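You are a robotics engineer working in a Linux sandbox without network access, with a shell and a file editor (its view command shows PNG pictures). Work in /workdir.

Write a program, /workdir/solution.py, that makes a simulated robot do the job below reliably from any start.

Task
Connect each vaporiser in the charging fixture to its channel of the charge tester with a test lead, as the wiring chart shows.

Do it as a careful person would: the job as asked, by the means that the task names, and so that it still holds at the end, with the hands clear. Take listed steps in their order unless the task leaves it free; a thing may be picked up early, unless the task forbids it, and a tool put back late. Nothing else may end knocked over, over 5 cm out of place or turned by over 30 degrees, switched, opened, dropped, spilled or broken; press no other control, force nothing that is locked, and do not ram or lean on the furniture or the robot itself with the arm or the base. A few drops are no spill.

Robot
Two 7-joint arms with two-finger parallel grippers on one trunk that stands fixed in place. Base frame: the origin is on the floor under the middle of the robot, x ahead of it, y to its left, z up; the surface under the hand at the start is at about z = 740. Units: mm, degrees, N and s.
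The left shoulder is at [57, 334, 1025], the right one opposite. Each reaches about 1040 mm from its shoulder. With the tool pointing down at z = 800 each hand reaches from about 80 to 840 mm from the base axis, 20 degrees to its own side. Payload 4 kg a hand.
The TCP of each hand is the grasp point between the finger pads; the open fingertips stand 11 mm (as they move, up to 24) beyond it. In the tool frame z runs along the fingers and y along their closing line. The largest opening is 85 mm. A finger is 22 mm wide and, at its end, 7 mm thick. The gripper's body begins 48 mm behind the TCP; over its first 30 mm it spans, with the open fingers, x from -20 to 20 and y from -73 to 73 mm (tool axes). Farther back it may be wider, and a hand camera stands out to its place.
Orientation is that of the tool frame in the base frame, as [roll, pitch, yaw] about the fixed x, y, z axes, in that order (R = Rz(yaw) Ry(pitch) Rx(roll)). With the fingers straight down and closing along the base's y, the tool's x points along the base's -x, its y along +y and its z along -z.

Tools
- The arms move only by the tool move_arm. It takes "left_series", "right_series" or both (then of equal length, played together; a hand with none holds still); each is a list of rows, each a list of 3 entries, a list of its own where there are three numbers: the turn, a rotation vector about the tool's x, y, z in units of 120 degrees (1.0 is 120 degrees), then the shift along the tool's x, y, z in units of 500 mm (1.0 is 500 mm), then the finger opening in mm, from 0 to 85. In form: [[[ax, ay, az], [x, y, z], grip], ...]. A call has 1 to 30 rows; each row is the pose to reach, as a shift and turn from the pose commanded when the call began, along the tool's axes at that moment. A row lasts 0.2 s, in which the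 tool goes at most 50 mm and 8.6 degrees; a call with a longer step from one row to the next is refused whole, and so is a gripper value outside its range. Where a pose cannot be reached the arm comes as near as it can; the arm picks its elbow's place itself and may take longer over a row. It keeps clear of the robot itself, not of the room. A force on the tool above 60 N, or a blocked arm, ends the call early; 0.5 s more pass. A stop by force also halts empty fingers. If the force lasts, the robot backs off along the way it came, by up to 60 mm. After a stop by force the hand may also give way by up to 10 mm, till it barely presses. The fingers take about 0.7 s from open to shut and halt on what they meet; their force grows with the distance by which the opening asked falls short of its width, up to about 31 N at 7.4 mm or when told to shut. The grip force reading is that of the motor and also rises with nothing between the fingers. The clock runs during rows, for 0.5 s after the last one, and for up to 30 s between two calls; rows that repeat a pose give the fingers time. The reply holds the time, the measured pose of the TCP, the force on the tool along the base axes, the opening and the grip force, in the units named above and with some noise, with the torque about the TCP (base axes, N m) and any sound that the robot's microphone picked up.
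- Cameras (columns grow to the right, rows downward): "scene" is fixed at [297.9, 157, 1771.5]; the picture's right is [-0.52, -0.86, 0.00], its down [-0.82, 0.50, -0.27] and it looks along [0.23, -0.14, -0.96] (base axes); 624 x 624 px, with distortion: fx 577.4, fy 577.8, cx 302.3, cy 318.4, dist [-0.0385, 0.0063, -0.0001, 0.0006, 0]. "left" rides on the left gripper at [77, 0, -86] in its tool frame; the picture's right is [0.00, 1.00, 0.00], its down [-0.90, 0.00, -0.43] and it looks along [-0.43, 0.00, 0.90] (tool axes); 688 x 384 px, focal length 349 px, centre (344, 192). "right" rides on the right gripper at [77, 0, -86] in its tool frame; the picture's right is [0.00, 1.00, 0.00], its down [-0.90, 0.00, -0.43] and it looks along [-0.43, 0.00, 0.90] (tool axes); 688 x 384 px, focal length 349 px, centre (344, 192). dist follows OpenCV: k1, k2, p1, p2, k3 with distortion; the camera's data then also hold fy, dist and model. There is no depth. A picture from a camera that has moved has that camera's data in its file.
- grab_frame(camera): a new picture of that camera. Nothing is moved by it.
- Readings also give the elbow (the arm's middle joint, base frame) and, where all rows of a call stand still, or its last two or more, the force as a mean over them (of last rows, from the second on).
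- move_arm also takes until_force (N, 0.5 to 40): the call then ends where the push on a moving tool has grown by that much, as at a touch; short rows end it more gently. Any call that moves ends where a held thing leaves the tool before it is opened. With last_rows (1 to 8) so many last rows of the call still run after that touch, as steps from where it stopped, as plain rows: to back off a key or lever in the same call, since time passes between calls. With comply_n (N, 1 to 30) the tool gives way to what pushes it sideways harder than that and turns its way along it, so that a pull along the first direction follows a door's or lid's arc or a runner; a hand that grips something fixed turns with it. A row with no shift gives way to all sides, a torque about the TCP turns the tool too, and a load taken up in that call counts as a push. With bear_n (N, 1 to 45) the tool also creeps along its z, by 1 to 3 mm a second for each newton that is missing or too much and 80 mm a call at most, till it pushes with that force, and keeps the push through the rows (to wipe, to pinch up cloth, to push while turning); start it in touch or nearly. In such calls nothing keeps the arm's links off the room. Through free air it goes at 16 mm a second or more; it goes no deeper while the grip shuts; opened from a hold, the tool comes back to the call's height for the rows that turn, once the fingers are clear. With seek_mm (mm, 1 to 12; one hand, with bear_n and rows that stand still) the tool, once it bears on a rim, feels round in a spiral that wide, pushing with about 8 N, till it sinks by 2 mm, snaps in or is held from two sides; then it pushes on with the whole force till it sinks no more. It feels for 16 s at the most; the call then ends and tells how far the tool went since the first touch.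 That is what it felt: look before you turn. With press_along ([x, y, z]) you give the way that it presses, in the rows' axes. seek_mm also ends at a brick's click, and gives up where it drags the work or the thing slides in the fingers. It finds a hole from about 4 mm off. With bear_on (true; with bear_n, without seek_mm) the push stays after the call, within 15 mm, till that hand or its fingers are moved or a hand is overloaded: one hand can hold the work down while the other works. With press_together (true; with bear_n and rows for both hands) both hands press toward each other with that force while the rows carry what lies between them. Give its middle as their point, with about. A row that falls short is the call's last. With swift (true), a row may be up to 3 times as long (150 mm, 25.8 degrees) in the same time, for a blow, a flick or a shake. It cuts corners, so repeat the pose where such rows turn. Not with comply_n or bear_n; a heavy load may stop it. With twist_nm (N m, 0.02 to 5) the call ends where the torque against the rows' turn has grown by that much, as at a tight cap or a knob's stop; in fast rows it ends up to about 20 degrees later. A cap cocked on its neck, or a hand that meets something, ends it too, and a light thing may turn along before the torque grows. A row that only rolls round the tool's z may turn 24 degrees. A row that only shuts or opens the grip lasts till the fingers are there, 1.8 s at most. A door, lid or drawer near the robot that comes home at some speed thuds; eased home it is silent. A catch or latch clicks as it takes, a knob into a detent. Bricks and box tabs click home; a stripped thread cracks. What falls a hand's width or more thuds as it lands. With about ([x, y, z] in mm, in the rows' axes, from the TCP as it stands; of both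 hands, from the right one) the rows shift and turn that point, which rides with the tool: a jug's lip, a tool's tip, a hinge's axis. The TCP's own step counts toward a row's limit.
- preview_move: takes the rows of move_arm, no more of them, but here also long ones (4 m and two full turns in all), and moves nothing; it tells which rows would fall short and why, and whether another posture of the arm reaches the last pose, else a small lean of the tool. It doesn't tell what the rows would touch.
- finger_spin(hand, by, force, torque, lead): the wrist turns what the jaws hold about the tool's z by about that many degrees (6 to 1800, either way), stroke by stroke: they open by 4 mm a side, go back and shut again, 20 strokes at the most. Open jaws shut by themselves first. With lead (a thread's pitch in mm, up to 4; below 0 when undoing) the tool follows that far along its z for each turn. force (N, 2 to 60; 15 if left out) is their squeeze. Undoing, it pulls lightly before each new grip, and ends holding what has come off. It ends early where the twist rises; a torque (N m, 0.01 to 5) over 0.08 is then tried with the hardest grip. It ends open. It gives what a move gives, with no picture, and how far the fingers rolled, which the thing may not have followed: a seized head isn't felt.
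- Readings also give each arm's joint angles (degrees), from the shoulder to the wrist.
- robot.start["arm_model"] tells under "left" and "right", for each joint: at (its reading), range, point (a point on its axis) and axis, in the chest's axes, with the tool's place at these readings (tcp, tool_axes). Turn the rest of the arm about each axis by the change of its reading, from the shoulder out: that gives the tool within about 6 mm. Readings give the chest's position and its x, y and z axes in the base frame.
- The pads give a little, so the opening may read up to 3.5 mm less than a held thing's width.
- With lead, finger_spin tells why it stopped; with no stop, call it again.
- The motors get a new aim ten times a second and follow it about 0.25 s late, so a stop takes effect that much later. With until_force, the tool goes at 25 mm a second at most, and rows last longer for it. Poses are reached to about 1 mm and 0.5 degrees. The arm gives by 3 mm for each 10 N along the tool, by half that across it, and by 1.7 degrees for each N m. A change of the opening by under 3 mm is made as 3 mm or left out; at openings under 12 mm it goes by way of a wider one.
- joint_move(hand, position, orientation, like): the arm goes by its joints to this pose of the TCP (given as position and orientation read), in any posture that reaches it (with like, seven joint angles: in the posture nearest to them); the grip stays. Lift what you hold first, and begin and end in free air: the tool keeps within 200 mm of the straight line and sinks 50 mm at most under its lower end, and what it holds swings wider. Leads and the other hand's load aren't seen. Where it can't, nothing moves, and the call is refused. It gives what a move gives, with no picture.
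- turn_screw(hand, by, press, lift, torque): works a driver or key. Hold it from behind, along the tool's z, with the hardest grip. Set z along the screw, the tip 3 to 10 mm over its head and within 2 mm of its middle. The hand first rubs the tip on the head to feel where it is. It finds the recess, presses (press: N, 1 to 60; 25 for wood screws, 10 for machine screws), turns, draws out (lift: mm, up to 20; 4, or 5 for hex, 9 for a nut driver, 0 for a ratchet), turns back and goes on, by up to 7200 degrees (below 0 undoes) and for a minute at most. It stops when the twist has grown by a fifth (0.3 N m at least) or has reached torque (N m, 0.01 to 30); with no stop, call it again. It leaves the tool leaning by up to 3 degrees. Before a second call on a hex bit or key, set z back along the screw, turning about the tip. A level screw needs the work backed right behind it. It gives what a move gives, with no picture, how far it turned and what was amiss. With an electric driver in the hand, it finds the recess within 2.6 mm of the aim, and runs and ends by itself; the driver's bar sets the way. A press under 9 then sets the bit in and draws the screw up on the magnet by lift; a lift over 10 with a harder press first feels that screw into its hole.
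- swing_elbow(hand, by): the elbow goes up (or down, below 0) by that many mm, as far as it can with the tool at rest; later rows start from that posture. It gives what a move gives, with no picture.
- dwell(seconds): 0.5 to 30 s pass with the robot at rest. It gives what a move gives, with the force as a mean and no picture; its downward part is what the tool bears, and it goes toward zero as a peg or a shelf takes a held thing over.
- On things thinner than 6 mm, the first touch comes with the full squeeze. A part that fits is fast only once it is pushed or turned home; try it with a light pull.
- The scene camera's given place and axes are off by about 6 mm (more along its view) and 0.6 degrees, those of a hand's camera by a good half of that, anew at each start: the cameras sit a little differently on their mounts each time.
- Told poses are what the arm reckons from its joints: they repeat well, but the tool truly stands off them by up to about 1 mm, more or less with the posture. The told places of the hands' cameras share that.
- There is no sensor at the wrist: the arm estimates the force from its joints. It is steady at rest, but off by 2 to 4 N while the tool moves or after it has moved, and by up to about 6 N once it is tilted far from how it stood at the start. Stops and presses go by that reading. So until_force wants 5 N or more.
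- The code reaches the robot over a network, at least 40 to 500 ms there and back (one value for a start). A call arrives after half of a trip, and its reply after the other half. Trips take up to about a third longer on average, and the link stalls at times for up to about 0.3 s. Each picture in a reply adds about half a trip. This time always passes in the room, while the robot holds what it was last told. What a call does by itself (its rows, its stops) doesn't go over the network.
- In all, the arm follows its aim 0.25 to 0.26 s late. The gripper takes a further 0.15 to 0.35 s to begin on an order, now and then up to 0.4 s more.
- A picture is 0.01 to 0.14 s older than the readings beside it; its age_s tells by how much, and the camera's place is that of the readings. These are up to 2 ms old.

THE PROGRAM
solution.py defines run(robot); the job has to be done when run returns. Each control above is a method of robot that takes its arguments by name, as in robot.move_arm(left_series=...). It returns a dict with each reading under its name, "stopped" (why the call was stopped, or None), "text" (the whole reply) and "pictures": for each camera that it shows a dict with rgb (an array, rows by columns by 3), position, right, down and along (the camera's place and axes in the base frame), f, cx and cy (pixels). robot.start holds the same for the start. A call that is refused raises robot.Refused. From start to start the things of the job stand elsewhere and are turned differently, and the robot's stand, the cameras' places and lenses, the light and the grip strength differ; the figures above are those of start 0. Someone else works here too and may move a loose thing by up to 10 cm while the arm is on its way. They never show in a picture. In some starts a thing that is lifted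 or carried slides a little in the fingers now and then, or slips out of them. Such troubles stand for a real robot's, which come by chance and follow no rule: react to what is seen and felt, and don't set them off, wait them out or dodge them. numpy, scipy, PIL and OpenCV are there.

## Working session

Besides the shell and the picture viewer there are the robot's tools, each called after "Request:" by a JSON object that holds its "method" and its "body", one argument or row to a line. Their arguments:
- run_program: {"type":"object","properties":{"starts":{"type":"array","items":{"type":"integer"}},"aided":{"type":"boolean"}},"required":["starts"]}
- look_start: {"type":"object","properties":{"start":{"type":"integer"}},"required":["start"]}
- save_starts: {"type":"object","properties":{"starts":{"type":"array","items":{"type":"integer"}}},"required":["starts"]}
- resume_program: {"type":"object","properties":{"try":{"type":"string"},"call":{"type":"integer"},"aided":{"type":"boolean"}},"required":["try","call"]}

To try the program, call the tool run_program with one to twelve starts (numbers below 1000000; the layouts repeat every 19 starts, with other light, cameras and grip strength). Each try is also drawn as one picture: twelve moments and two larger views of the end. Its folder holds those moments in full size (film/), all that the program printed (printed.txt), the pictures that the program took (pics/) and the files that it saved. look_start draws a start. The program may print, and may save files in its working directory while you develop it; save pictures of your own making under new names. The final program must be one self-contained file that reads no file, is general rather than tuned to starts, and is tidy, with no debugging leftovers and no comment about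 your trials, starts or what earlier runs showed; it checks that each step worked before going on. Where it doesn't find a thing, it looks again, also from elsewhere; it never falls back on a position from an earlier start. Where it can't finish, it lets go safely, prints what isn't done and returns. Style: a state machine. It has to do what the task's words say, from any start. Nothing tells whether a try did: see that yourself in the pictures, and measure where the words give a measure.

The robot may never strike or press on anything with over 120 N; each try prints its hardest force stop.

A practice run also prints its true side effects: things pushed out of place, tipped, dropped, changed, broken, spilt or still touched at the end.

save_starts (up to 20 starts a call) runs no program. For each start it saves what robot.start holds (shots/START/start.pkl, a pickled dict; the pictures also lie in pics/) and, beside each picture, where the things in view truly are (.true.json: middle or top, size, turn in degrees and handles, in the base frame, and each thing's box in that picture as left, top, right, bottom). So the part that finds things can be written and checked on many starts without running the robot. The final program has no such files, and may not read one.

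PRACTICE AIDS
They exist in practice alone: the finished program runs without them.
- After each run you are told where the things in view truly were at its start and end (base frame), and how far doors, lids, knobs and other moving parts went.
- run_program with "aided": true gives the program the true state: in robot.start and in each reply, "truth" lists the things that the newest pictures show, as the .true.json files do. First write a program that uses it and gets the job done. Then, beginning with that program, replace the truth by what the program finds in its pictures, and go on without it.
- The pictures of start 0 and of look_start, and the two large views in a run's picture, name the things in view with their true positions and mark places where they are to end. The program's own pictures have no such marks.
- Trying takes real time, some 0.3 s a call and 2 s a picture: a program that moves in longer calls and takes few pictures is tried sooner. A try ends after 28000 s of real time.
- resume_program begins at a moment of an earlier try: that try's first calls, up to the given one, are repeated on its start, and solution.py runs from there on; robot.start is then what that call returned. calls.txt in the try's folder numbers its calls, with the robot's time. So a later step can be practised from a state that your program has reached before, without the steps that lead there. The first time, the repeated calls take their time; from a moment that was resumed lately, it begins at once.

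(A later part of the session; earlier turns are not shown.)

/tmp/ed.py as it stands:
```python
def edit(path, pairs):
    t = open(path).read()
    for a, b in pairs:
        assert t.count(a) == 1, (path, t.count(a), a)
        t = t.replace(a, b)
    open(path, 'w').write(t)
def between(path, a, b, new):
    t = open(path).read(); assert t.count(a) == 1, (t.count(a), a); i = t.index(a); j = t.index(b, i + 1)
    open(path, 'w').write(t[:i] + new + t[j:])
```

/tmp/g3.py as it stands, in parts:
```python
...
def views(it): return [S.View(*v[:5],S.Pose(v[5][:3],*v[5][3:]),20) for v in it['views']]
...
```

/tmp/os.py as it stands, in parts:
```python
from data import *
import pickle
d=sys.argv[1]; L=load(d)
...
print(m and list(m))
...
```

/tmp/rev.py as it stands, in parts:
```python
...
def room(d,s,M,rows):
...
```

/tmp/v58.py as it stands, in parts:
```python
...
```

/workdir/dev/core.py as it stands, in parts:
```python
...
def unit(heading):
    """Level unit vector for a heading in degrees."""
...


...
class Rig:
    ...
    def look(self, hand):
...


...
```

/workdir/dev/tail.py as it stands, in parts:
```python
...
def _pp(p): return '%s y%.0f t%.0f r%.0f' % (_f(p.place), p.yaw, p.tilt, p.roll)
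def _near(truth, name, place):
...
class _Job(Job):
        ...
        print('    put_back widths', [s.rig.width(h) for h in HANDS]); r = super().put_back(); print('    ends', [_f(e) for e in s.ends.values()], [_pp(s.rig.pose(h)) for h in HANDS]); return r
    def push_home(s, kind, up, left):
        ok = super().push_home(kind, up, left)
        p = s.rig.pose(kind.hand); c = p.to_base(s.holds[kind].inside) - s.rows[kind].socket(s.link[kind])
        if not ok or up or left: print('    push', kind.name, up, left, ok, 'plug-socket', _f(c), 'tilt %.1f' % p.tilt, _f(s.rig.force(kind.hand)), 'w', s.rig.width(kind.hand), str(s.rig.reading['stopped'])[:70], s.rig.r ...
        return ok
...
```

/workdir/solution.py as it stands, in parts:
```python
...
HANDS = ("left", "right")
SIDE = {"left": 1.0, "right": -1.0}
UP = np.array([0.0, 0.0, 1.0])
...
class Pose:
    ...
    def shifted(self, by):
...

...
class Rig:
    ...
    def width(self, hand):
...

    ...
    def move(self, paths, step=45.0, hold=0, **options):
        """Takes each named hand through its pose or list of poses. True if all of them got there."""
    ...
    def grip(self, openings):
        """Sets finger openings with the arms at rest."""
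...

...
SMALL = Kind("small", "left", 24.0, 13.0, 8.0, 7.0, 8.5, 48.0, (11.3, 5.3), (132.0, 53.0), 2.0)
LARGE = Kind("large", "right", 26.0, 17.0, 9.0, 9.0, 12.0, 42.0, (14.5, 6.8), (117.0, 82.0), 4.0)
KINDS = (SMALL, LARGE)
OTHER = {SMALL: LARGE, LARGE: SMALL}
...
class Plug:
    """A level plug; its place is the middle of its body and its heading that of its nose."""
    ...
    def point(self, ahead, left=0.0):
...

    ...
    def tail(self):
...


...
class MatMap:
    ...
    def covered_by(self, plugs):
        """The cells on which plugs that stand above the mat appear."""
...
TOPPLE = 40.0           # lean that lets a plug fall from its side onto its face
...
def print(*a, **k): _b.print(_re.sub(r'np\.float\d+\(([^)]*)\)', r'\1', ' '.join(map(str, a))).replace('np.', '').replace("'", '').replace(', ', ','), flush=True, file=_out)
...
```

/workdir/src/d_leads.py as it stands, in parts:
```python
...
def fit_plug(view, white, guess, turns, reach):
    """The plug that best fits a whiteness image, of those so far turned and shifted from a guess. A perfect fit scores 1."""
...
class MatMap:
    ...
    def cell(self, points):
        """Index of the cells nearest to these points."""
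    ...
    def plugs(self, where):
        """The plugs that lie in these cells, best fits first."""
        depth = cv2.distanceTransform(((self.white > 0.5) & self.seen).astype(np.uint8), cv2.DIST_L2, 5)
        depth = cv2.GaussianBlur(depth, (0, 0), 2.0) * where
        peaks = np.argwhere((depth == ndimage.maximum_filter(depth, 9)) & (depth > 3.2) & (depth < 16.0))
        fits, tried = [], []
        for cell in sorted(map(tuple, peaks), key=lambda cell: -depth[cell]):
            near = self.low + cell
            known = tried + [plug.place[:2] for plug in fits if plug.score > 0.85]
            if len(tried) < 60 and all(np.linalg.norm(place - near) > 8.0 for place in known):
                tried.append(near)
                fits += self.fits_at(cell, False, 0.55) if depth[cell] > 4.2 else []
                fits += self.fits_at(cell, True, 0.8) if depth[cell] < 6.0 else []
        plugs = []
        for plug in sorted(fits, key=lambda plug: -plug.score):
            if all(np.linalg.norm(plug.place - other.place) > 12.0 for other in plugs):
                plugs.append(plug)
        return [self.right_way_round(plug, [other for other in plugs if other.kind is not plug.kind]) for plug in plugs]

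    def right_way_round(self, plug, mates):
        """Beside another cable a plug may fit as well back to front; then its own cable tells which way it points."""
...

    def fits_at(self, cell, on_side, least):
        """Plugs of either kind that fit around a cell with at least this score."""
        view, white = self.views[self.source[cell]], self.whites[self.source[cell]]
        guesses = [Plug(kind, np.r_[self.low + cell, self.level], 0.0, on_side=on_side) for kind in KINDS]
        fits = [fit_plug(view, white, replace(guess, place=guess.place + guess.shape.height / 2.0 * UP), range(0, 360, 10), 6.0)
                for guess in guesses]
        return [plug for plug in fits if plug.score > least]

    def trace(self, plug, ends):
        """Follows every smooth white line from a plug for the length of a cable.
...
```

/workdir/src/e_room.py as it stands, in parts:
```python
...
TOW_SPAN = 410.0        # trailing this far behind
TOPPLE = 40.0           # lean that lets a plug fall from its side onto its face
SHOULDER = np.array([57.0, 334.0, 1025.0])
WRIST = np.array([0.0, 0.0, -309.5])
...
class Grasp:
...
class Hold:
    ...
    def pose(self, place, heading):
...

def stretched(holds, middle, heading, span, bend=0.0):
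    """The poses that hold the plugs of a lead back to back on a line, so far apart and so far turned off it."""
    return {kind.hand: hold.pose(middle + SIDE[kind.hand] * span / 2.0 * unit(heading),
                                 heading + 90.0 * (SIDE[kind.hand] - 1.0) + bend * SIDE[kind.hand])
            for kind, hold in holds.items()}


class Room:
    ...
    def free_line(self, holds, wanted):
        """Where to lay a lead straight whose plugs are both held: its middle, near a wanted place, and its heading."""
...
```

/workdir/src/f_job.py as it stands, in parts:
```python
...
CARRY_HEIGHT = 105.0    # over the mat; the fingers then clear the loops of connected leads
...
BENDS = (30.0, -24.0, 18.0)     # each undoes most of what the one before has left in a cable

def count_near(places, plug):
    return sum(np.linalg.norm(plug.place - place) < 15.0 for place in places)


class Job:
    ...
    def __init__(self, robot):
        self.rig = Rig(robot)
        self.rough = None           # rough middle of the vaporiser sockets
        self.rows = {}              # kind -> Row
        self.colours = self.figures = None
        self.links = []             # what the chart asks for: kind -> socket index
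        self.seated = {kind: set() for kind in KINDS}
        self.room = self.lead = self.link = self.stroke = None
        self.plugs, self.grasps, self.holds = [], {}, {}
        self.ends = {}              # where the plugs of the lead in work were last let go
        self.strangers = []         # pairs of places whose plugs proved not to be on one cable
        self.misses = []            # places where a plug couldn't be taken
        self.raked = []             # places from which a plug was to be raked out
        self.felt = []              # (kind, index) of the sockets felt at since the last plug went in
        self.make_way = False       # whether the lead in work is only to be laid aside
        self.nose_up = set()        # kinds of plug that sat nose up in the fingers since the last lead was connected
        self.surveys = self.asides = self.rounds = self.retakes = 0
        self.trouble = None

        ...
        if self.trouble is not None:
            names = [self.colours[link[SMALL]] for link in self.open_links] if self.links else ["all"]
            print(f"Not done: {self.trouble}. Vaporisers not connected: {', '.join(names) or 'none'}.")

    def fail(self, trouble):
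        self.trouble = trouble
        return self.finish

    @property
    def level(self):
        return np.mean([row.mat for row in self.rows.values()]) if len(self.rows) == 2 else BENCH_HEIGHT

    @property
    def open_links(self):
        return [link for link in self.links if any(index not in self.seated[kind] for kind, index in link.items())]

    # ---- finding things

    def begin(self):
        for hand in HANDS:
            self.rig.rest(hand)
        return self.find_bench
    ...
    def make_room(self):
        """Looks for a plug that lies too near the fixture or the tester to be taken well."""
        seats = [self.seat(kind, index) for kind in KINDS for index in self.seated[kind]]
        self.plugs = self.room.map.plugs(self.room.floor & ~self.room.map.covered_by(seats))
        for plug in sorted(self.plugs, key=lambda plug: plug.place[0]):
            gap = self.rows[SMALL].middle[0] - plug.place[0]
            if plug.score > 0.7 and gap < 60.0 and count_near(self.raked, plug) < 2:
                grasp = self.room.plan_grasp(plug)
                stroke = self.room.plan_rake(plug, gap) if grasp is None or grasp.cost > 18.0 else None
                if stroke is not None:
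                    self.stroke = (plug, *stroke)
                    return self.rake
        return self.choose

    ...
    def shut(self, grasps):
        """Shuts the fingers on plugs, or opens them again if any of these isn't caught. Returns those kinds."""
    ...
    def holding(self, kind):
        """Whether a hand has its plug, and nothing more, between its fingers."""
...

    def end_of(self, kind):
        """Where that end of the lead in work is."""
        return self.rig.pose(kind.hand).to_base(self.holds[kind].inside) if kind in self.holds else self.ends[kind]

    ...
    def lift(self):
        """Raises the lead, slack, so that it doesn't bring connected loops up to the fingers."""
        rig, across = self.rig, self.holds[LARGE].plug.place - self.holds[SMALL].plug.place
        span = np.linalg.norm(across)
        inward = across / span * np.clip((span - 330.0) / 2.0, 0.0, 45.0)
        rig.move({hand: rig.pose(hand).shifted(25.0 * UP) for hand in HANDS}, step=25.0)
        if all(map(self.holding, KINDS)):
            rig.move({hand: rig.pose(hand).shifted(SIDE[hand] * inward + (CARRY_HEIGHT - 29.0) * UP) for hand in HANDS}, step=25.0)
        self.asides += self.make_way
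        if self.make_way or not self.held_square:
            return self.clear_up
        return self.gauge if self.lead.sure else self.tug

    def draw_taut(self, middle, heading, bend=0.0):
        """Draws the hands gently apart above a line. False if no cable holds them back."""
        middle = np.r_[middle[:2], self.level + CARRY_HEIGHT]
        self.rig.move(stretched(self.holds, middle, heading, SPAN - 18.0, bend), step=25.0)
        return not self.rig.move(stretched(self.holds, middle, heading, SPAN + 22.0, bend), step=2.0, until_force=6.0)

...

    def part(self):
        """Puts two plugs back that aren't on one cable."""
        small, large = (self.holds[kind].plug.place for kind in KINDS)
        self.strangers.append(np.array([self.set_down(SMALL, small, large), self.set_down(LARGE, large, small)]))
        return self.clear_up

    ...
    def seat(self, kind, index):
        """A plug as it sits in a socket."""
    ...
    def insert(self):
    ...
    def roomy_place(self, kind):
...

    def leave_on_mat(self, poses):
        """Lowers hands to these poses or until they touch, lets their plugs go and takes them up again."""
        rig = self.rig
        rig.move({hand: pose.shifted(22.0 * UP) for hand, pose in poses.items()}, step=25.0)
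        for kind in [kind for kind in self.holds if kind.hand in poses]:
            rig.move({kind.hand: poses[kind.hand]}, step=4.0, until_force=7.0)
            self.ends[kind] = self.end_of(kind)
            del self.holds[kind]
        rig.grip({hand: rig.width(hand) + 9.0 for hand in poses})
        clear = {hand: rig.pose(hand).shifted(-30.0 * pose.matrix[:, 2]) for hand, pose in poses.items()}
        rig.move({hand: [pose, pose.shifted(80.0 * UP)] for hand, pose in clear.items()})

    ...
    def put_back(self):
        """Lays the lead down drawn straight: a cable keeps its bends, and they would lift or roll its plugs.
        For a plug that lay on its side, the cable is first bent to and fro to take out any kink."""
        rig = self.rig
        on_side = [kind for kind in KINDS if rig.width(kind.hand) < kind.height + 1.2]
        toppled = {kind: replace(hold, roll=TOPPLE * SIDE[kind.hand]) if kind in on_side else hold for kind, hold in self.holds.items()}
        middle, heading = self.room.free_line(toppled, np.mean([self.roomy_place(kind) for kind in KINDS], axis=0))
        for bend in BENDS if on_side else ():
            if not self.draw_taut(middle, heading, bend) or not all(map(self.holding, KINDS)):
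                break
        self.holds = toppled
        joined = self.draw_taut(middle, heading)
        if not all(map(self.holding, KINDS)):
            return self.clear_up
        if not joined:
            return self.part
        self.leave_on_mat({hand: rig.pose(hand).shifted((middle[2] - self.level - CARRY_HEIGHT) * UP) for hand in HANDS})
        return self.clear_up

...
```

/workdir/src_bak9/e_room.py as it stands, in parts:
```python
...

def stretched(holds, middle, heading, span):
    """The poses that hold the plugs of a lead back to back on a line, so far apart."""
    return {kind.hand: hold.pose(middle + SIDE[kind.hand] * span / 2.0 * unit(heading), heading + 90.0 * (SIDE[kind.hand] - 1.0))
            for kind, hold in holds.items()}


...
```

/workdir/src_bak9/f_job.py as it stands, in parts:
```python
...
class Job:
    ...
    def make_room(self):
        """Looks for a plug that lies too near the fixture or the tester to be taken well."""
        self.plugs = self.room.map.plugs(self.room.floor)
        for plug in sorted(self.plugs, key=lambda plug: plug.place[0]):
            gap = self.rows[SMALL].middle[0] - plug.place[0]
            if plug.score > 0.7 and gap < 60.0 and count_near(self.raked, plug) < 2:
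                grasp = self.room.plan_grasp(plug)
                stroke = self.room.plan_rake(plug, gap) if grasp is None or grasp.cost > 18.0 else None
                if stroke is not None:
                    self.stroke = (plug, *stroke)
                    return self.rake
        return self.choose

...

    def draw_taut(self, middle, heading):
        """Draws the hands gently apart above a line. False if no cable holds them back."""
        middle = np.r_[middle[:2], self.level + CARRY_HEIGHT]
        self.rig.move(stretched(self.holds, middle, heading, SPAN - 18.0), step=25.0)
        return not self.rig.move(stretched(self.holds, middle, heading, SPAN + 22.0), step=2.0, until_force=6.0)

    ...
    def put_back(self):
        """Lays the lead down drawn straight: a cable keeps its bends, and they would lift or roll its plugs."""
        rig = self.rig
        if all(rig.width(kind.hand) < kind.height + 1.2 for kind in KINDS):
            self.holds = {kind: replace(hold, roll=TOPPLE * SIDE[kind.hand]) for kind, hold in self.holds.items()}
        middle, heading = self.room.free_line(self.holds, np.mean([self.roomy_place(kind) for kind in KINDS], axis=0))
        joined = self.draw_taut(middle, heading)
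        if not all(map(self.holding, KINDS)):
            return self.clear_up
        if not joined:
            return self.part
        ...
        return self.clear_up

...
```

```bash
cd /workdir && cat > /tmp/e60.py <<'F'
import sys; sys.path.insert(0,'/tmp')
from ed import *
between('src/d_leads.py', '''        return [self.right_way_round(plug, [other''', '''    def fits_at(''', '''        return [self.by_its_cable(plug, [other for other in plugs if other is not plug]) for plug in plugs]

    def by_its_cable(self, plug, others):
        """Beside another cable a plug may fit as well back to front, and on its side as well as one of the other kind.
        Then the fit counts whose cable leads to a mate."""
        def cost(fit):
            return np.min(self.trace(fit, [other for other in others if other.kind is not fit.kind]), initial=np.inf)

        source = self.source[self.cell(plug.place)]
        guesses = [replace(plug, heading=plug.heading + 180.0)]
        if plug.on_side:
            kind = OTHER[plug.kind]
            guesses.append(replace(plug, kind=kind, place=np.r_[plug.place[:2], self.level + kind.width / 2.0]))
        fits = [fit_plug(self.views[source], self.whites[source], guess, (-12, 0, 12), 6.0) for guess in guesses]
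        least, rival = min(((cost(fit), fit) for fit in fits if fit.score > plug.score - 0.15), key=lambda pair: pair[0], default=(np.inf, None))
        return rival if least < 300.0 and least < 0.5 * cost(plug) else plug

''')
edit('src/f_job.py', [('''        toppled = {kind: replace(hold, roll=TOPPLE * SIDE[kind.hand]) if''', '''        self.topple *= -1.0 if on_side else 1.0
        toppled = {kind: replace(hold, roll=self.topple * SIDE[kind.hand]) if'''),
('''        self.surveys = self.asides''', '''        self.topple = TOPPLE        # changes its sense each time, since a twisted cable favours one
        self.surveys = self.asides''')])
F
python3 /tmp/e60.py && cat >> /tmp/os.py <<'F'
    print('   ',[(p.kind.name,np.round(p.place[:2]),round(p.score,2),p.on_side,round(p.heading)) for p in mm.plugs(room.floor)])
F
./py /tmp/os.py runs/058_start122; ./py /tmp/os.py runs/057_start122; cat > dev/r122.sh <<'F'
#!/bin/bash
cd /workdir && ./build 1 ${1:-9} ${2:-6} && cat >> solution.py <<'G'
_RESUME = ('056_start122', 18, 'survey')
def _AFTER(s): s.seated = {SMALL: {4, 3, 2}, LARGE: {2, 4, 3}}; s.topple = TOPPLE
G
F
dev/r122.sh 4 5
```

```text
['left', 'right']
20 [476. 353. 746.] depth max 4.080753 floor True [('small', np.float64(0.82), 76), ('large', np.float64(0.75), 78)] [('small', np.float64(0.64)), ('large', np.float64(0.52))]
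    [('small', array([399., 332.]), np.float64(0.99), False, 92), ('large', array([ 407., -126.]), np.float64(0.95), False, 271), ('large', array([ 476., -101.]), np.float64(0.92), False, 290), ('small', array([476., 352.]), np.float64(0.82), True, 76)]
60 [471. 350. 746.] depth max 3.807128 floor True [('small', np.float64(0.85), 90), ('large', np.float64(0.86), 90)] [('small', np.float64(0.63)), ('large', np.float64(0.45))]
    [('small', array([398., 332.]), np.float64(1.0), False, 92), ('large', array([ 408., -126.]), np.float64(0.94), False, 271), ('large', array([ 476., -108.]), np.float64(0.93), False, 273), ('small', array([470., 351.]), np.float64(0.84), True, 90), ('small', array([475.,  44.]), np.float64(0.64), False, 287)]
90 [399. 332. 744.] depth max 6.4378004 floor True [('small', np.float64(0.78), 90), ('large', np.float64(0.78), 92)] [('small', np.float64(0.99)), ('large', np.float64(0.67))]
    [('small', array([398., 332.]), np.float64(0.99), False, 92), ('large', array([ 408., -126.]), np.float64(0.96), False, 270), ('large', array([ 316., -103.]), np.float64(0.94), False, 230), ('small', array([453., 290.]), np.float64(0.87), True, 62), ('large', array([615., 284.]), np.float64(0.71), False, -2)]
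['left', 'right']
20 [476. 353. 746.] depth max 4.168183 floor True [('small', np.float64(0.85), 76), ('large', np.float64(0.77), 78)] [('small', np.float64(0.66)), ('large', np.float64(0.49))]
    [('small', array([398., 332.]), np.float64(1.0), False, 92), ('large', array([ 408., -126.]), np.float64(0.95), False, 270), ('large', array([ 476., -101.]), np.float64(0.9), False, 288), ('small', array([476., 353.]), np.float64(0.84), True, 76), ('large', array([615., 284.]), np.float64(0.84), False, 0), ('large', array([613., 194.]), np.float64(0.59), False, 2)]
54 [471. 348. 746.] depth max 3.725232 floor True [('small', np.float64(0.83), 80), ('large', np.float64(0.85), 80)] [('small', np.float64(0.62)), ('large', np.float64(0.45))]
    [('small', array([399., 332.]), np.float64(1.0), False, 92), ('large', array([ 408., -126.]), np.float64(0.95), False, 270), ('large', array([ 475., -107.]), np.float64(0.92), False, 288), ('small', array([471., 347.]), np.float64(0.82), True, 78)]
88 [470. 351. 746.] depth max 3.6713846 floor True [('small', np.float64(0.81), 80), ('large', np.float64(0.82), 82)] [('small', np.float64(0.61)), ('large', np.float64(0.51))]
    [('small', array([398., 332.]), np.float64(0.99), False, 92), ('large', array([ 408., -126.]), np.float64(0.94), False, 270), ('large', array([ 476., -104.]), np.float64(0.91), False, 289), ('small', array([470., 351.]), np.float64(0.84), True, 83)]
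118 [463. 274. 747.] depth max 3.6304286 floor True [('small', np.float64(0.89), 58), ('large', np.float64(0.8), 57)] [('small', np.float64(0.62)), ('large', np.float64(0.46))]
    [('small', array([399., 331.]), np.float64(1.0), False, 92), ('large', array([ 328., -117.]), np.float64(0.96), False, 242), ('large', array([ 408., -126.]), np.float64(0.95), False, 271), ('small', array([464., 273.]), np.float64(0.89), True, 58)]
```

Request:
{"method": "resume_program", "body": {
  "try": "055_start122",
  "call": 299,
  "aided": true
}}

```text
start 122: the program ran to its end; ended at 698 s after 200 calls; force stops 0; side effects: none; picture: runs/059_start122/film.png
truly, at the start (base frame, mm): test lead middle [451.0, 70.0, 742.0]; small plug middle [459.0, 297.0, 746.0], turned -7.0 degrees; large plug middle [448.0, -159.0, 744.0], turned 179.0 degrees; test lead middle [403.0, 103.0, 742.0]; small plug middle [399.0, 332.0, 744.0], turned 1.0 degrees; large plug middle [408.0, -128.0, 744.0], turned -179.0 degrees; test lead middle [533.0, 66.0, 742.0]; small plug middle [562.0, 293.0, 744.0], turned -7.0 degrees; large plug middle [506.0, -163.0, 744.0], turned 173.0 degrees; test lead middle [463.0, 141.0, 743.0]; small plug middle [468.0, 368.0, 744.0], turned -1.0 degrees; large plug middle [464.0, -89.0, 745.0], turned -177.0 degrees; test lead middle [567.0, 166.0, 742.0]; small plug middle [577.0, 395.0, 744.0], turned -3.0 degrees; large plug middle [554.0, -64.0, 744.0], turned 177.0 degrees; pink vaporiser middle [592.0, -265.0, 795.0], turned -96.0 degrees
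truly, at the end (base frame, mm): test lead middle [488.0, 129.0, 752.0]; small plug middle [537.0, 351.0, 749.0], turned 73.0 degrees; large plug middle [452.0, -99.0, 745.0], turned 177.0 degrees; test lead middle [402.0, 103.0, 742.0]; small plug middle [399.0, 332.0, 744.0], turned 1.0 degrees; large plug middle [408.0, -128.0, 744.0], turned -179.0 degrees; test lead middle [484.0, 110.0, 753.0]; small plug middle [594.0, 194.0, 780.0], turned -90.0 degrees; large plug middle [594.0, 5.0, 779.0], turned -90.0 degrees; test lead middle [510.0, 130.0, 759.0]; small plug middle [594.0, 290.0, 780.0], turned -90.0 degrees; large plug middle [594.0, -37.0, 780.0], turned -90.0 degrees; test lead middle [508.0, 81.0, 757.0]; small plug middle [594.0, 242.0, 780.0], turned -89.0 degrees; large plug middle [594.0, -79.0, 780.0], turned -90.0 degrees; pink vaporiser middle [592.0, -265.0, 795.0], turned -96.0 degrees
```

```bash
cd /workdir && cut -c1-230 runs/059_start122/log.txt; ./py /tmp/v58.py runs/059_start122
```

```text
    leads [([(398,331,0.99),(407,-126,0.96)],True_),([(476,352,0.82,^),(475,-100,0.92)],True_)]
[27] 419s choose -> pick (True_,False_,[([475.6,350.1,765.2] y76 t0 r0,18.0,0),([474.4,-97.0,765.2] y-70 t0 r0,27.0,0)])
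[39] 435s pick -> lift ([([476.2,352.4,765.2] y78 t0 r0,18.0,0.81),([474.3,-97.4,765.2] y-72 t0 r0,27.0,0.88)],[7.9,16.9])
[41] 438s lift -> clear_up 
[41] 438s clear_up -> put_back 
    put_back widths [7.9,16.9]
    ends [[531.4,351.4,750.2],[451.1,-104.7,744.8]] [[501.2,355.9,867.7] y80 t1 r-40,[451.6,-101.5,875.5] y-100 t-0 r0]
[54] 464s put_back -> clear_up 
    leads [([(398,332,0.99),(407,-126,0.96)],True_),([(535,345,0.6),(449,-104,0.9)],True_)]
[67] 474s choose -> pick (True_,False_,[([535.0,343.7,765.3] y73 t0 r0,23.0,0),([449.6,-100.7,765.2] y-95 t0 r0,27.0,0)])
[79] 490s pick -> lift ([([535.9,342.9,765.3] y68 t0 r0,23.0,0.61),([450.1,-100.8,765.2] y-95 t0 r0,27.0,0.89)],[7.9,17.3])
[81] 493s lift -> clear_up 
[81] 493s clear_up -> put_back 
    put_back widths [7.9,17.3]
    ends [[476.9,355.5,749.0],[477.3,-109.2,745.9]] [[509.0,354.5,868.5] y90 t-0 r40,[477.3,-106.0,876.3] y-90 t-1 r0]
[94] 519s put_back -> clear_up 
    leads [([(398,332,1.0),(407,-126,0.96)],True_),([(472,349,0.86,^),(476,-109,0.92)],True_)]
[107] 530s choose -> pick (True_,False_,[([472.7,347.8,765.2] y92 t0 r0,18.0,0),([476.2,-105.2,765.2] y-88 t0 r0,27.0,0)])
[119] 547s pick -> lift ([([472.1,348.3,765.2] y90 t0 r0,18.0,0.86),([475.9,-105.0,765.2] y-89 t0 r0,27.0,0.87)],[7.9,17.3])
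[121] 550s lift -> clear_up 
[121] 550s clear_up -> put_back 
    put_back widths [7.9,17.3]
    ends [[530.5,352.0,750.9],[450.7,-105.3,745.2]] [[501.7,357.1,867.8] y80 t-0 r-40,[450.6,-102.4,876.3] y-100 t-0 r0]
[134] 576s put_back -> clear_up 
    leads [([(398,332,0.99),(407,-126,0.95)],True_),([(537,351,0.64),(451,-98,0.88)],True_)]
[147] 588s choose -> pick (True_,False_,[([536.7,349.6,765.3] y78 t0 r0,23.0,0),([451.7,-95.0,765.2] y-94 t0 r0,27.0,0)])
[159] 605s pick -> lift ([([537.1,348.8,765.3] y72 t0 r0,23.0,0.6),([452.0,-95.0,765.2] y-94 t0 r0,27.0,0.89)],[7.9,16.9])
[161] 608s lift -> clear_up 
[161] 608s clear_up -> put_back 
    put_back widths [7.9,16.9]
    ends [[476.9,356.3,748.2],[476.3,-108.7,745.4]] [[509.3,356.2,863.5] y90 t-0 r40,[475.4,-107.0,875.4] y-90 t0 r-0]
[174] 635s put_back -> clear_up 
    leads [([(398,332,1.0),(407,-126,0.96)],True_),([(473,352,0.85,^),(474,-104,0.93)],True_)]
[187] 646s choose -> pick (True_,False_,[([473.5,350.8,765.2] y92 t0 r0,18.0,0),([474.3,-101.0,765.2] y-88 t0 r0,27.0,0)])
[199] 663s pick -> lift ([([473.2,351.5,765.2] y90 t0 r0,18.0,0.86),([474.1,-101.2,765.2] y-88 t0 r0,27.0,0.86)],[7.9,16.9])
[201] 665s lift -> clear_up 
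[201] 665s clear_up -> put_back 
    put_back widths [7.9,16.9]
    ends [[531.6,351.1,750.4],[450.5,-106.1,744.9]] [[501.7,357.3,867.8] y80 t-0 r-40,[451.1,-102.3,876.6] y-100 t-1 r-0]
[214] 693s put_back -> clear_up 
real 529
23 survey {'centre': [476.0, 353.0, 746.0], 'yaw': 154.0, 'tilt': 90}
29 pick {'centre': [476.0, 353.0, 746.0], 'yaw': 154.0, 'tilt': 90}
63 survey {'centre': [536.0, 343.0, 748.0], 'yaw': 68.0, 'tilt': 81}
69 pick {'centre': [536.0, 343.0, 748.0], 'yaw': 68.0, 'tilt': 81}
103 survey {'centre': [473.0, 349.0, 746.0], 'yaw': 125.0, 'tilt': 90}
109 pick {'centre': [473.0, 349.0, 746.0], 'yaw': 125.0, 'tilt': 90}
143 survey {'centre': [537.0, 349.0, 749.0], 'yaw': 72.0, 'tilt': 80}
149 pick {'centre': [537.0, 349.0, 749.0], 'yaw': 72.0, 'tilt': 80}
183 survey {'centre': [474.0, 352.0, 746.0], 'yaw': 109.0, 'tilt': 90}
189 pick {'centre': [474.0, 352.0, 746.0], 'yaw': 109.0, 'tilt': 90}
```

View /workdir/v/a.png

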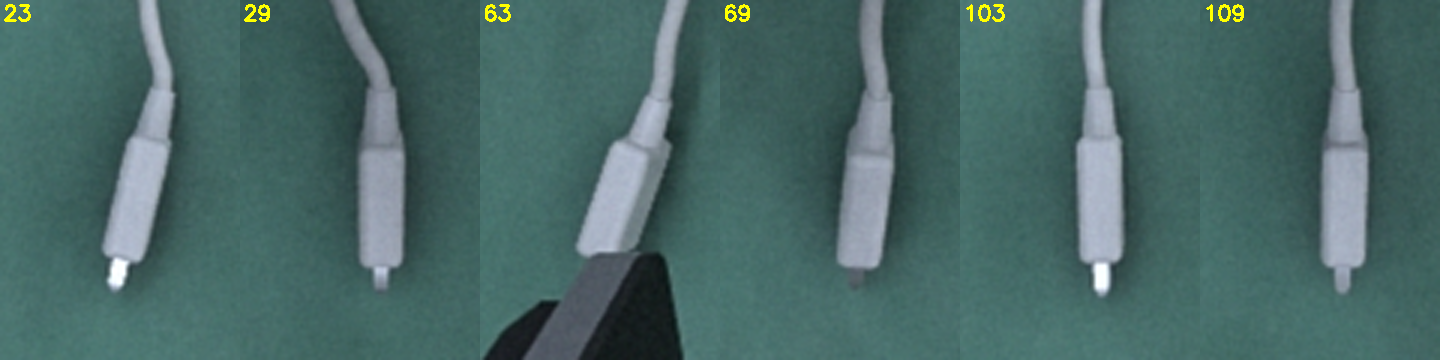

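```bash
cd /workdir && rm -rf src_bak10 && cp -r src src_bak10 && cp src_bak9/e_room.py src/e_room.py && cp src_bak9/f_job.py src/f_job.py && cat > /tmp/e61.py <<'F'
import sys; sys.path.insert(0,'/tmp')
from ed import *
edit('src/f_job.py', [
('''        self.plugs = self.room.map.plugs(self.room.floor)
''', '''        seats = [self.seat(kind, index) for kind in KINDS for index in self.seated[kind]]
        self.plugs = self.room.map.plugs(self.room.floor & ~self.room.map.covered_by(seats))
'''),
('''    def end_of(self, kind):''', '''    @property
    def held_on_side(self):
        """The kinds of plug in hand that are gripped by their broad faces."""
        return [kind for kind in self.holds if abs(self.rig.width(kind.hand) - kind.height) < 1.2]

    def end_of(self, kind):'''),
('''        self.asides += self.make_way
        if self.make_way or not self.held_square:
''', '''        self.asides += self.make_way
        if len(self.held_on_side) == 1 and all(map(self.holding, KINDS)):
            return self.turn_over
        if self.make_way or not self.held_square:
'''),
('''    def part(self):''', '''    def turn_over(self):
        """Takes a plug anew that a twist in its cable keeps on its side:
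        while it lies between the open fingers, the other hand rolls the lead."""
        rig, (kind,) = self.rig, self.held_on_side
        joined = self.draw_taut(*self.clear_line())
        if self.held_on_side != [kind] or not self.holding(OTHER[kind]):
            return self.clear_up
        if not joined:
            return self.part
        other, mate = OTHER[kind].hand, self.holds[OTHER[kind]]
        plug = Plug(kind, np.r_[self.end_of(kind)[:2], self.level + kind.height / 2.0], rig.pose(kind.hand).yaw)
        aloft = (plug.point(-TOW_SPAN - 20.0) + CARRY_HEIGHT * UP, plug.heading + 180.0)
        grasp = Grasp(plug, self.holds.pop(kind).pose(plug.place + (kind.width - kind.height) / 2.0 * UP, plug.heading), 32.0, 0.0)
        rig.move({other: mate.pose(*aloft), kind.hand: grasp.pose.shifted(22.0 * UP)}, step=25.0)
        rig.move({kind.hand: grasp.pose}, step=4.0, until_force=7.0)
        rig.grip({kind.hand: grasp.opening})
        rig.move({other: replace(mate, roll=-TURN_OVER * SIDE[other]).pose(*aloft)}, hold=3)
        self.ends[kind] = plug.place
        self.shut({kind: grasp})
        rig.move({other: mate.pose(*aloft), kind.hand: grasp.pose.shifted(CARRY_HEIGHT * UP)}, step=25.0)
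        return self.gauge if len(self.holds) == 2 and self.held_square else self.clear_up

    def part(self):'''),
('''        if all(rig.width(kind.hand) < kind.height + 1.2 for kind in KINDS):
''', '''        if len(self.held_on_side) == 2:
'''),
('''        middle, heading = self.room.free_line(self.holds, np.mean([self.roomy_place(kind) for kind in KINDS], axis=0))
''', '''        middle, heading = self.clear_line()
'''),
('''    def leave_on_mat(self, poses):''', '''    def clear_line(self):
        """The middle and heading of a line on which the lead in hand can be laid straight."""
        return self.room.free_line(self.holds, np.mean([self.roomy_place(kind) for kind in KINDS], axis=0))

    def leave_on_mat(self, poses):'''),
])
edit('src/e_room.py', [('''SHOULDER = ''', '''TURN_OVER = 70.0        # roll of one plug that turns the other from its side onto its face
SHOULDER = ''')])
edit('dev/tail.py', [('''    def push_home(s,''', '''    def turn_over(s):
        r = super().turn_over(); print('    turn_over widths', [s.rig.width(h) for h in HANDS], s.rig.robot.widths[-4:]); return r
    def push_home(s,''')])
F
python3 /tmp/e61.py && sed -i 's/; s.topple = TOPPLE//' dev/r122.sh && dev/r122.sh 5 5 && python3 -c "import ast;ast.parse(open('solution.py').read())"
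```

```text
(no output)
```

Request:
{"method": "resume_program", "body": {
  "try": "055_start122",
  "call": 299,
  "aided": true
}}

```text
start 122: the program ran to its end; ended at 702 s after 206 calls; force stops 0; side effects: none; picture: runs/060_start122/film.png
truly, at the start (base frame, mm): test lead middle [451.0, 70.0, 742.0]; small plug middle [459.0, 297.0, 746.0], turned -7.0 degrees; large plug middle [448.0, -159.0, 744.0], turned 179.0 degrees; test lead middle [403.0, 103.0, 742.0]; small plug middle [399.0, 332.0, 744.0], turned 1.0 degrees; large plug middle [408.0, -128.0, 744.0], turned -179.0 degrees; test lead middle [533.0, 66.0, 742.0]; small plug middle [562.0, 293.0, 744.0], turned -7.0 degrees; large plug middle [506.0, -163.0, 744.0], turned 173.0 degrees; test lead middle [463.0, 141.0, 743.0]; small plug middle [468.0, 368.0, 744.0], turned -1.0 degrees; large plug middle [464.0, -89.0, 745.0], turned -177.0 degrees; test lead middle [567.0, 166.0, 742.0]; small plug middle [577.0, 395.0, 744.0], turned -3.0 degrees; large plug middle [554.0, -64.0, 744.0], turned 177.0 degrees; pink vaporiser middle [592.0, -265.0, 795.0], turned -96.0 degrees
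truly, at the end (base frame, mm): test lead middle [476.0, 121.0, 749.0]; small plug middle [443.0, 346.0, 746.0], turned 169.0 degrees; large plug middle [516.0, -104.0, 746.0], turned -149.0 degrees; test lead middle [402.0, 103.0, 742.0]; small plug middle [399.0, 332.0, 744.0], turned 1.0 degrees; large plug middle [408.0, -128.0, 744.0], turned -179.0 degrees; test lead middle [484.0, 110.0, 753.0]; small plug middle [594.0, 194.0, 780.0], turned -90.0 degrees; large plug middle [594.0, 5.0, 779.0], turned -90.0 degrees; test lead middle [510.0, 128.0, 759.0]; small plug middle [594.0, 290.0, 780.0], turned -89.0 degrees; large plug middle [594.0, -37.0, 780.0], turned -90.0 degrees; test lead middle [508.0, 81.0, 756.0]; small plug middle [594.0, 242.0, 780.0], turned -89.0 degrees; large plug middle [594.0, -79.0, 780.0], turned -90.0 degrees; pink vaporiser middle [592.0, -265.0, 795.0], turned -96.0 degrees
```

```bash
cd /workdir && cut -c1-330 runs/060_start122/log.txt; ls runs/060_start122 runs/060_start122/film
```

```text
    leads [([(398,331,1.0),(407,-126,0.97)],True_),([(476,353,0.86,^),(475,-101,0.92)],True_)]
[27] 419s choose -> pick (True_,False_,[([475.9,351.1,765.2] y76 t0 r0,18.0,0),([474.3,-97.4,765.2] y-72 t0 r0,27.0,0)])
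[39] 435s pick -> lift ([([475.8,352.2,765.2] y76 t0 r0,18.0,0.83),([473.9,-97.3,765.2] y-71 t0 r0,27.0,0.88)],[7.9,16.9])
[41] 437s lift -> turn_over 
    turn_over widths [7.9,16.9] [(32.0,16.9),(32.0,16.9),(7.9,16.9),(7.9,16.9)]
[49] 456s turn_over -> clear_up 
[49] 456s clear_up -> put_back 
    put_back widths [7.9,16.9]
    ends [[477.1,355.6,744.3],[476.5,-108.3,745.1]] [[477.5,354.6,876.1] y90 t0 r-0,[475.7,-105.9,875.9] y-90 t0 r0]
[56] 468s put_back -> clear_up 
    leads [([(398,331,1.0),(407,-126,0.96)],True_),([(476,355,0.86,^),(475,-100,0.93)],True_)]
[68] 476s choose -> pick (True_,False_,[([476.2,353.2,765.2] y79 t0 r0,18.0,0),([473.9,-96.5,765.2] y-72 t0 r0,27.0,0)])
[80] 492s pick -> lift ([([476.2,354.6,765.2] y82 t0 r0,18.0,0.82),([473.3,-96.0,765.2] y-72 t0 r0,27.0,0.85)],[7.9,16.9])
[82] 495s lift -> turn_over 
    turn_over widths [15.1,16.9] [(32.0,16.9),(32.0,16.9),(15.1,16.9),(15.1,16.9)]
[90] 513s turn_over -> clear_up 
[90] 513s clear_up -> put_back 
    put_back widths [15.1,16.9]
    ends [[476.3,354.6,744.2],[476.3,-108.0,745.6]] [[476.5,353.2,875.8] y90 t-0 r-0,[475.8,-106.2,876.8] y-90 t0 r0]
[97] 525s put_back -> clear_up 
    leads [([(398,331,1.0),(407,-126,0.95)],True_),([(482,353,0.86,^),(474,-101,0.92)],True_)]
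[109] 534s choose -> pick (True_,False_,[([481.6,351.9,765.2] y78 t0 r0,18.0,0),([473.4,-97.7,765.2] y-72 t0 r0,27.0,0)])
[121] 550s pick -> lift ([([481.0,353.0,765.2] y77 t0 r0,18.0,0.84),([473.2,-97.9,765.2] y-72 t0 r0,27.0,0.88)],[7.9,17.3])
[123] 552s lift -> turn_over 
    turn_over widths [15.1,16.9] [(32.0,16.9),(32.0,16.9),(15.1,16.9),(15.1,16.9)]
[131] 570s turn_over -> clear_up 
[131] 570s clear_up -> put_back 
    put_back widths [15.1,16.9]
    ends [[436.7,352.4,745.5],[516.7,-104.9,745.8]] [[436.3,351.6,875.4] y100 t-0 r0,[516.9,-101.6,874.4] y-80 t-0 r-0]
[138] 582s put_back -> clear_up 
    leads [([(398,330,1.0),(407,-126,0.96)],True_),([(441,343,0.86,^),(517,-102,0.94)],True_)]
[151] 592s choose -> pick (True_,False_,[([441.8,341.8,765.2] y86 t0 r0,18.0,0),([515.2,-99.4,765.2] y-62 t0 r0,27.0,0)])
[163] 608s pick -> lift ([([442.0,343.8,765.2] y85 t0 r0,18.0,0.83),([513.8,-101.1,765.2] y-59 t0 r0,27.0,0.84)],[7.9,16.9])
[165] 611s lift -> turn_over 
    turn_over widths [14.8,16.9] [(32.0,16.9),(32.0,16.9),(14.8,16.9),(14.8,16.9)]
[173] 629s turn_over -> clear_up 
[173] 629s clear_up -> put_back 
    put_back widths [14.8,16.9]
    ends [[476.1,354.9,744.6],[477.0,-108.7,746.6]] [[476.8,355.1,877.1] y90 t-0 r0,[477.0,-106.4,876.9] y-90 t-0 r0]
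[180] 641s put_back -> clear_up 
    leads [([(398,331,0.99),(407,-126,0.95)],True_),([(484,353,0.86,^),(476,-100,0.93)],True_)]
[192] 651s choose -> pick (True_,False_,[([484.1,351.2,765.2] y76 t0 r0,18.0,0),([474.9,-96.9,765.2] y-71 t0 r0,27.0,0)])
[204] 668s pick -> lift ([([483.9,352.5,765.2] y76 t0 r0,18.0,0.84),([473.8,-97.2,765.2] y-72 t0 r0,27.0,0.89)],[7.9,17.3])
[206] 670s lift -> turn_over 
    turn_over widths [15.1,16.9] [(32.0,16.9),(32.0,16.9),(15.1,16.9),(15.1,16.9)]
[214] 687s turn_over -> clear_up 
[214] 687s clear_up -> put_back 
    put_back widths [15.1,16.9]
    ends [[436.8,352.0,744.0],[516.1,-103.4,745.6]] [[435.7,350.5,876.3] y100 t-0 r-0,[515.1,-101.1,875.6] y-80 t-0 r0]
[221] 699s put_back -> clear_up 
real 518
runs/060_start122:
calls.txt
film
film.png
log.pkl
log.txt
pics
printed.txt
snaps.pkl
solution.py

runs/060_start122/film:
00_412s.png
01_435s.png
02_460s.png
03_484s.png
04_513s.png
05_541s.png
06_570s.png
07_600s.png
08_633s.png
09_666s.png
10_702s.png
11_702s.png
```

View /workdir/runs/060_start122/film.png

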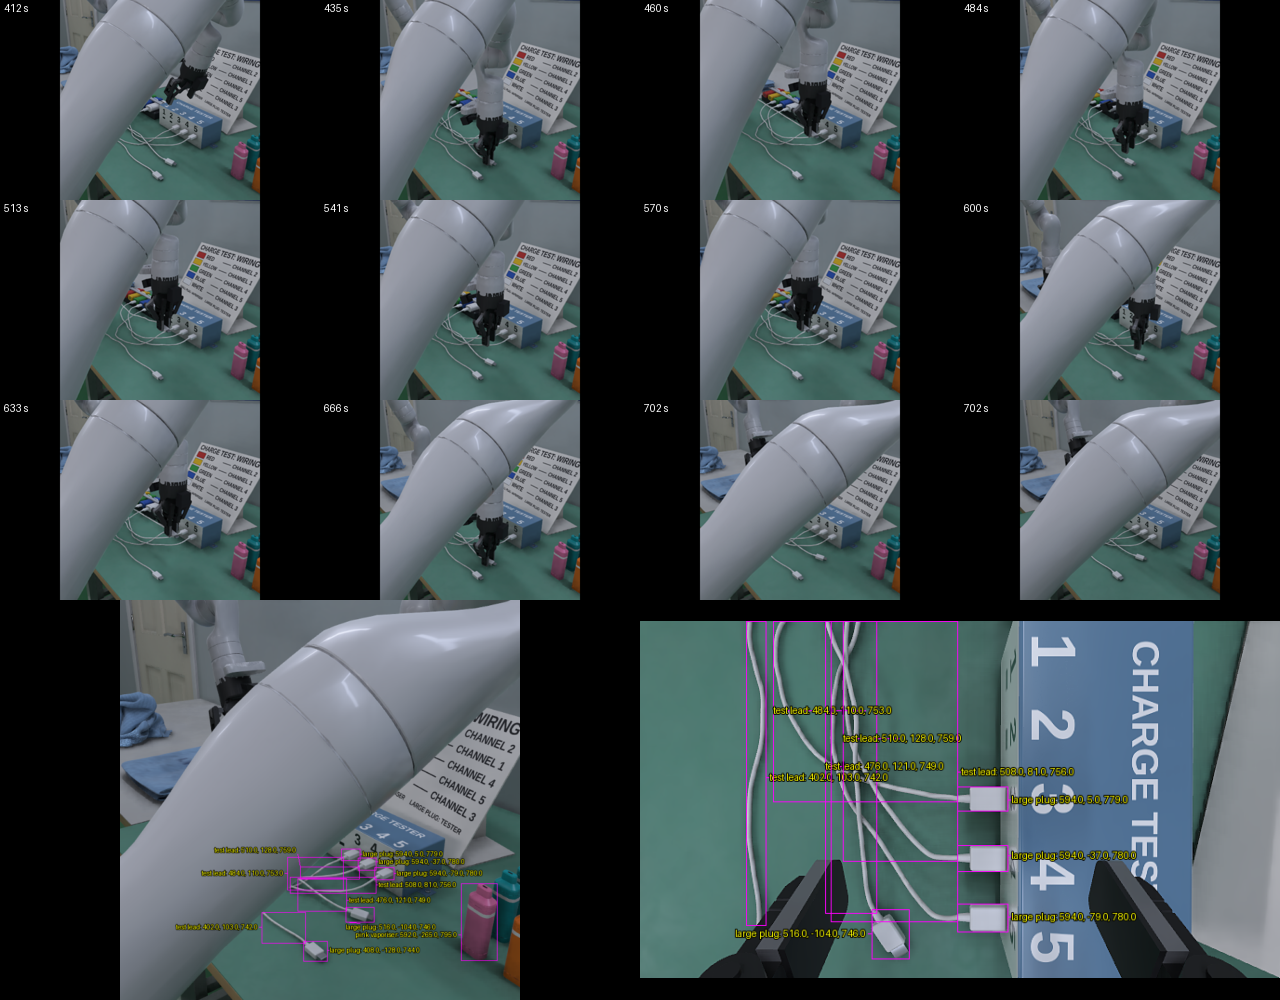

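```bash
cd /workdir && sed -i 's/^TURN_OVER = 70.0 /TURN_OVER = 85.0 /' src/e_room.py && dev/r122.sh 5 4 && grep -n "TURN_OVER =" solution.py
```

```text
868:TURN_OVER = 85.0        # roll of one plug that turns the other from its side onto its face
```

Request:
{"method": "resume_program", "body": {
  "try": "055_start122",
  "call": 299,
  "aided": true
}}

```text
start 122: the program ran to its end; ended at 662 s after 175 calls; force stops 0; side effects: none; picture: runs/061_start122/film.png
truly, at the start (base frame, mm): test lead middle [451.0, 70.0, 742.0]; small plug middle [459.0, 297.0, 746.0], turned -7.0 degrees; large plug middle [448.0, -159.0, 744.0], turned 179.0 degrees; test lead middle [403.0, 103.0, 742.0]; small plug middle [399.0, 332.0, 744.0], turned 1.0 degrees; large plug middle [408.0, -128.0, 744.0], turned -179.0 degrees; test lead middle [533.0, 66.0, 742.0]; small plug middle [562.0, 293.0, 744.0], turned -7.0 degrees; large plug middle [506.0, -163.0, 744.0], turned 173.0 degrees; test lead middle [463.0, 141.0, 743.0]; small plug middle [468.0, 368.0, 744.0], turned -1.0 degrees; large plug middle [464.0, -89.0, 745.0], turned -177.0 degrees; test lead middle [567.0, 166.0, 742.0]; small plug middle [577.0, 395.0, 744.0], turned -3.0 degrees; large plug middle [554.0, -64.0, 744.0], turned 177.0 degrees; pink vaporiser middle [592.0, -265.0, 795.0], turned -96.0 degrees
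truly, at the end (base frame, mm): test lead middle [476.0, 121.0, 749.0]; small plug middle [446.0, 347.0, 746.0], turned 157.0 degrees; large plug middle [516.0, -103.0, 746.0], turned -147.0 degrees; test lead middle [401.0, 103.0, 742.0]; small plug middle [399.0, 332.0, 744.0], turned 1.0 degrees; large plug middle [408.0, -128.0, 744.0], turned -179.0 degrees; test lead middle [484.0, 110.0, 753.0]; small plug middle [594.0, 194.0, 780.0], turned -90.0 degrees; large plug middle [594.0, 5.0, 779.0], turned -90.0 degrees; test lead middle [510.0, 128.0, 760.0]; small plug middle [594.0, 290.0, 780.0], turned -89.0 degrees; large plug middle [594.0, -37.0, 780.0], turned -90.0 degrees; test lead middle [508.0, 81.0, 756.0]; small plug middle [594.0, 242.0, 780.0], turned -89.0 degrees; large plug middle [594.0, -79.0, 780.0], turned -90.0 degrees; pink vaporiser middle [592.0, -265.0, 795.0], turned -96.0 degrees
```

```bash
cd /workdir && cut -c1-330 runs/061_start122/log.txt
```

```text
    leads [([(398,331,1.0),(407,-127,0.95)],True_),([(476,352,0.82,^),(475,-101,0.91)],True_)]
[27] 420s choose -> pick (True_,False_,[([475.6,350.1,765.2] y76 t0 r0,18.0,0),([474.1,-97.9,765.2] y-71 t0 r0,27.0,0)])
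[39] 437s pick -> lift ([([475.5,352.5,765.2] y76 t0 r0,18.0,0.84),([473.9,-97.7,765.2] y-71 t0 r0,27.0,0.88)],[7.9,16.9])
[41] 440s lift -> turn_over 
    turn_over widths [15.1,16.9] [(32.0,16.9),(32.0,16.9),(15.1,16.9),(15.1,16.9)]
[49] 459s turn_over -> clear_up 
[49] 459s clear_up -> put_back 
    put_back widths [15.1,16.9]
    ends [[476.2,354.5,745.5],[476.1,-107.8,744.7]] [[475.7,354.4,876.7] y90 t-0 r0,[477.2,-105.9,874.0] y-90 t-0 r-0]
[56] 472s put_back -> clear_up 
    leads [([(398,331,1.0),(407,-126,0.97)],True_),([(481,355,0.87,^),(474,-99,0.94)],True_)]
[69] 481s choose -> pick (True_,False_,[([481.0,353.5,765.2] y76 t0 r0,18.0,0),([473.2,-95.3,765.2] y-72 t0 r0,27.0,0)])
[81] 497s pick -> lift ([([480.2,354.7,765.2] y74 t0 r0,18.0,0.85),([472.7,-96.0,765.2] y-74 t0 r0,27.0,0.86)],[7.9,17.3])
[83] 500s lift -> turn_over 
    turn_over widths [15.1,16.9] [(32.0,17.3),(32.0,17.3),(15.1,17.3),(15.1,16.9)]
[91] 519s turn_over -> clear_up 
[91] 519s clear_up -> put_back 
    put_back widths [15.1,16.9]
    ends [[436.6,351.9,744.0],[516.5,-103.6,745.2]] [[436.4,349.7,875.3] y100 t-0 r-0,[515.7,-100.8,875.3] y-80 t-0 r0]
[98] 530s put_back -> clear_up 
    leads [([(398,331,1.0),(407,-127,0.95)],True_),([(440,349,0.86,^),(515,-98,0.94)],True_)]
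[110] 539s choose -> pick (True_,False_,[([440.9,347.7,765.2] y87 t0 r0,18.0,0),([513.4,-95.3,765.2] y-60 t0 r0,27.0,0)])
[122] 555s pick -> lift ([([441.1,348.9,765.2] y86 t0 r0,18.0,0.83),([512.0,-95.8,765.2] y-57 t0 r0,27.0,0.8)],[7.9,17.3])
[124] 558s lift -> turn_over 
    turn_over widths [14.8,16.9] [(32.0,16.9),(32.0,16.9),(14.8,16.9),(14.8,16.9)]
[132] 577s turn_over -> clear_up 
[132] 577s clear_up -> put_back 
    put_back widths [14.8,16.9]
    ends [[476.5,355.9,744.8],[477.0,-107.6,745.8]] [[476.1,355.0,875.7] y90 t0 r-0,[476.0,-105.3,875.2] y-90 t0 r0]
[139] 588s put_back -> clear_up 
    leads [([(398,332,1.0),(407,-126,0.96)],True_),([(484,354,0.84,^),(474,-100,0.92)],True_)]
[152] 599s choose -> pick (True_,False_,[([484.1,352.2,765.2] y74 t0 r0,18.0,0),([473.5,-96.5,765.2] y-71 t0 r0,27.0,0)])
[164] 616s pick -> lift ([([484.3,353.7,765.2] y74 t0 r0,18.0,0.85),([473.2,-96.8,765.2] y-72 t0 r0,27.0,0.88)],[7.9,16.9])
[166] 619s lift -> turn_over 
    turn_over widths [13.0,16.9] [(32.0,16.9),(32.0,16.9),(13.3,16.9),(13.0,16.9)]
[174] 637s turn_over -> gauge 
    G l t0 r0 [1.1]  
    G s t0 r0 [4.9,4.9,4.9] [-0.6,-1.3,-13.1] ([0.4,0.1,1.2],180,90)
[182] 644s gauge -> clear_up 
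[182] 644s clear_up -> put_back 
    put_back widths [13.3,17.3]
    ends [[436.7,351.7,745.8],[516.2,-104.6,745.8]] [[434.3,361.0,874.2] y100 t-13 r-1,[515.2,-101.2,875.9] y-80 t-0 r-0]
[189] 659s put_back -> clear_up 
real 481
```

```bash
cd /workdir && cat > /tmp/e62.py <<'F'
import sys; sys.path.insert(0,'/tmp')
from ed import *
edit('src/e_room.py', [('''def stretched(holds, middle, heading, span):
    """The poses that hold the plugs of a lead back to back on a line, so far apart."""
    return {kind.hand: hold.pose(middle + SIDE[kind.hand] * span / 2.0 * unit(heading), heading + 90.0 * (SIDE[kind.hand] - 1.0))
''', '''def stretched(holds, middle, heading, span, bend=0.0):
    """The poses that hold the plugs of a lead back to back on a line, so far apart and so far turned off it."""
    return {kind.hand: hold.pose(middle + SIDE[kind.hand] * span / 2.0 * unit(heading),
                                 heading + 90.0 * (SIDE[kind.hand] - 1.0) + bend * SIDE[kind.hand])
''')])
edit('src/f_job.py', [
('''    def draw_taut(self, middle, heading):''', '''    def draw_taut(self, middle, heading, bend=0.0):'''),
('SPAN - 18.0), step', 'SPAN - 18.0, bend), step'), ('SPAN + 22.0), step', 'SPAN + 22.0, bend), step'),
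('''        joined = self.draw_taut(*self.clear_line())
        if self.held_on_side != [kind] or not self.holding(OTHER[kind]):
            return self.clear_up
        if not joined:
            return self.part
''', '''        line = self.clear_line()
        for bend in BENDS:
            joined = self.draw_taut(*line, bend)
            if not all(map(self.holding, KINDS)):
                return self.clear_up
            if not joined:
                return self.part
'''),
('''

def count_near(''', '''BENDS = (30.0, -24.0, 18.0, 0.0)    # take a kink out of a cable: each undoes most of what the one before has left


def count_near('''),
])
edit('dev/tail.py', [('''    def turn_over(s):
''', '''    def shut(s, g):
        if _DBG and s.rig.robot.tag == 'turn_over':
            k = next(iter(g)); s.rig.look(k.hand); print('    rolled', _near(s.rig.robot.truth, k.name + ' plug', g[k].plug.place), _pp(s.rig.pose(OTHER[k].hand)))
        return super().shut(g)
    def turn_over(s):
''')])
F
python3 /tmp/e62.py && sed -n 40,50p src/f_job.py && dev/r122.sh 5 5
```

```text
# ---------------------------------------------------------------- the job

CARRY_HEIGHT = 105.0    # over the mat; the fingers then clear the loops of connected leads
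# Where a plug is aimed, up and to the left of its socket, in each round of pushes.
AIMS = ([(0, 0)], [(0, 0), (2, 0), (-2, 0)], [(0, 0), (0, 1.8), (0, -1.8), (3.5, 0), (-3.5, 0)])
BENDS = (30.0, -24.0, 18.0, 0.0)    # take a kink out of a cable: each undoes most of what the one before has left


def count_near(places, plug):
    return sum(np.linalg.norm(plug.place - place) < 15.0 for place in places)
```

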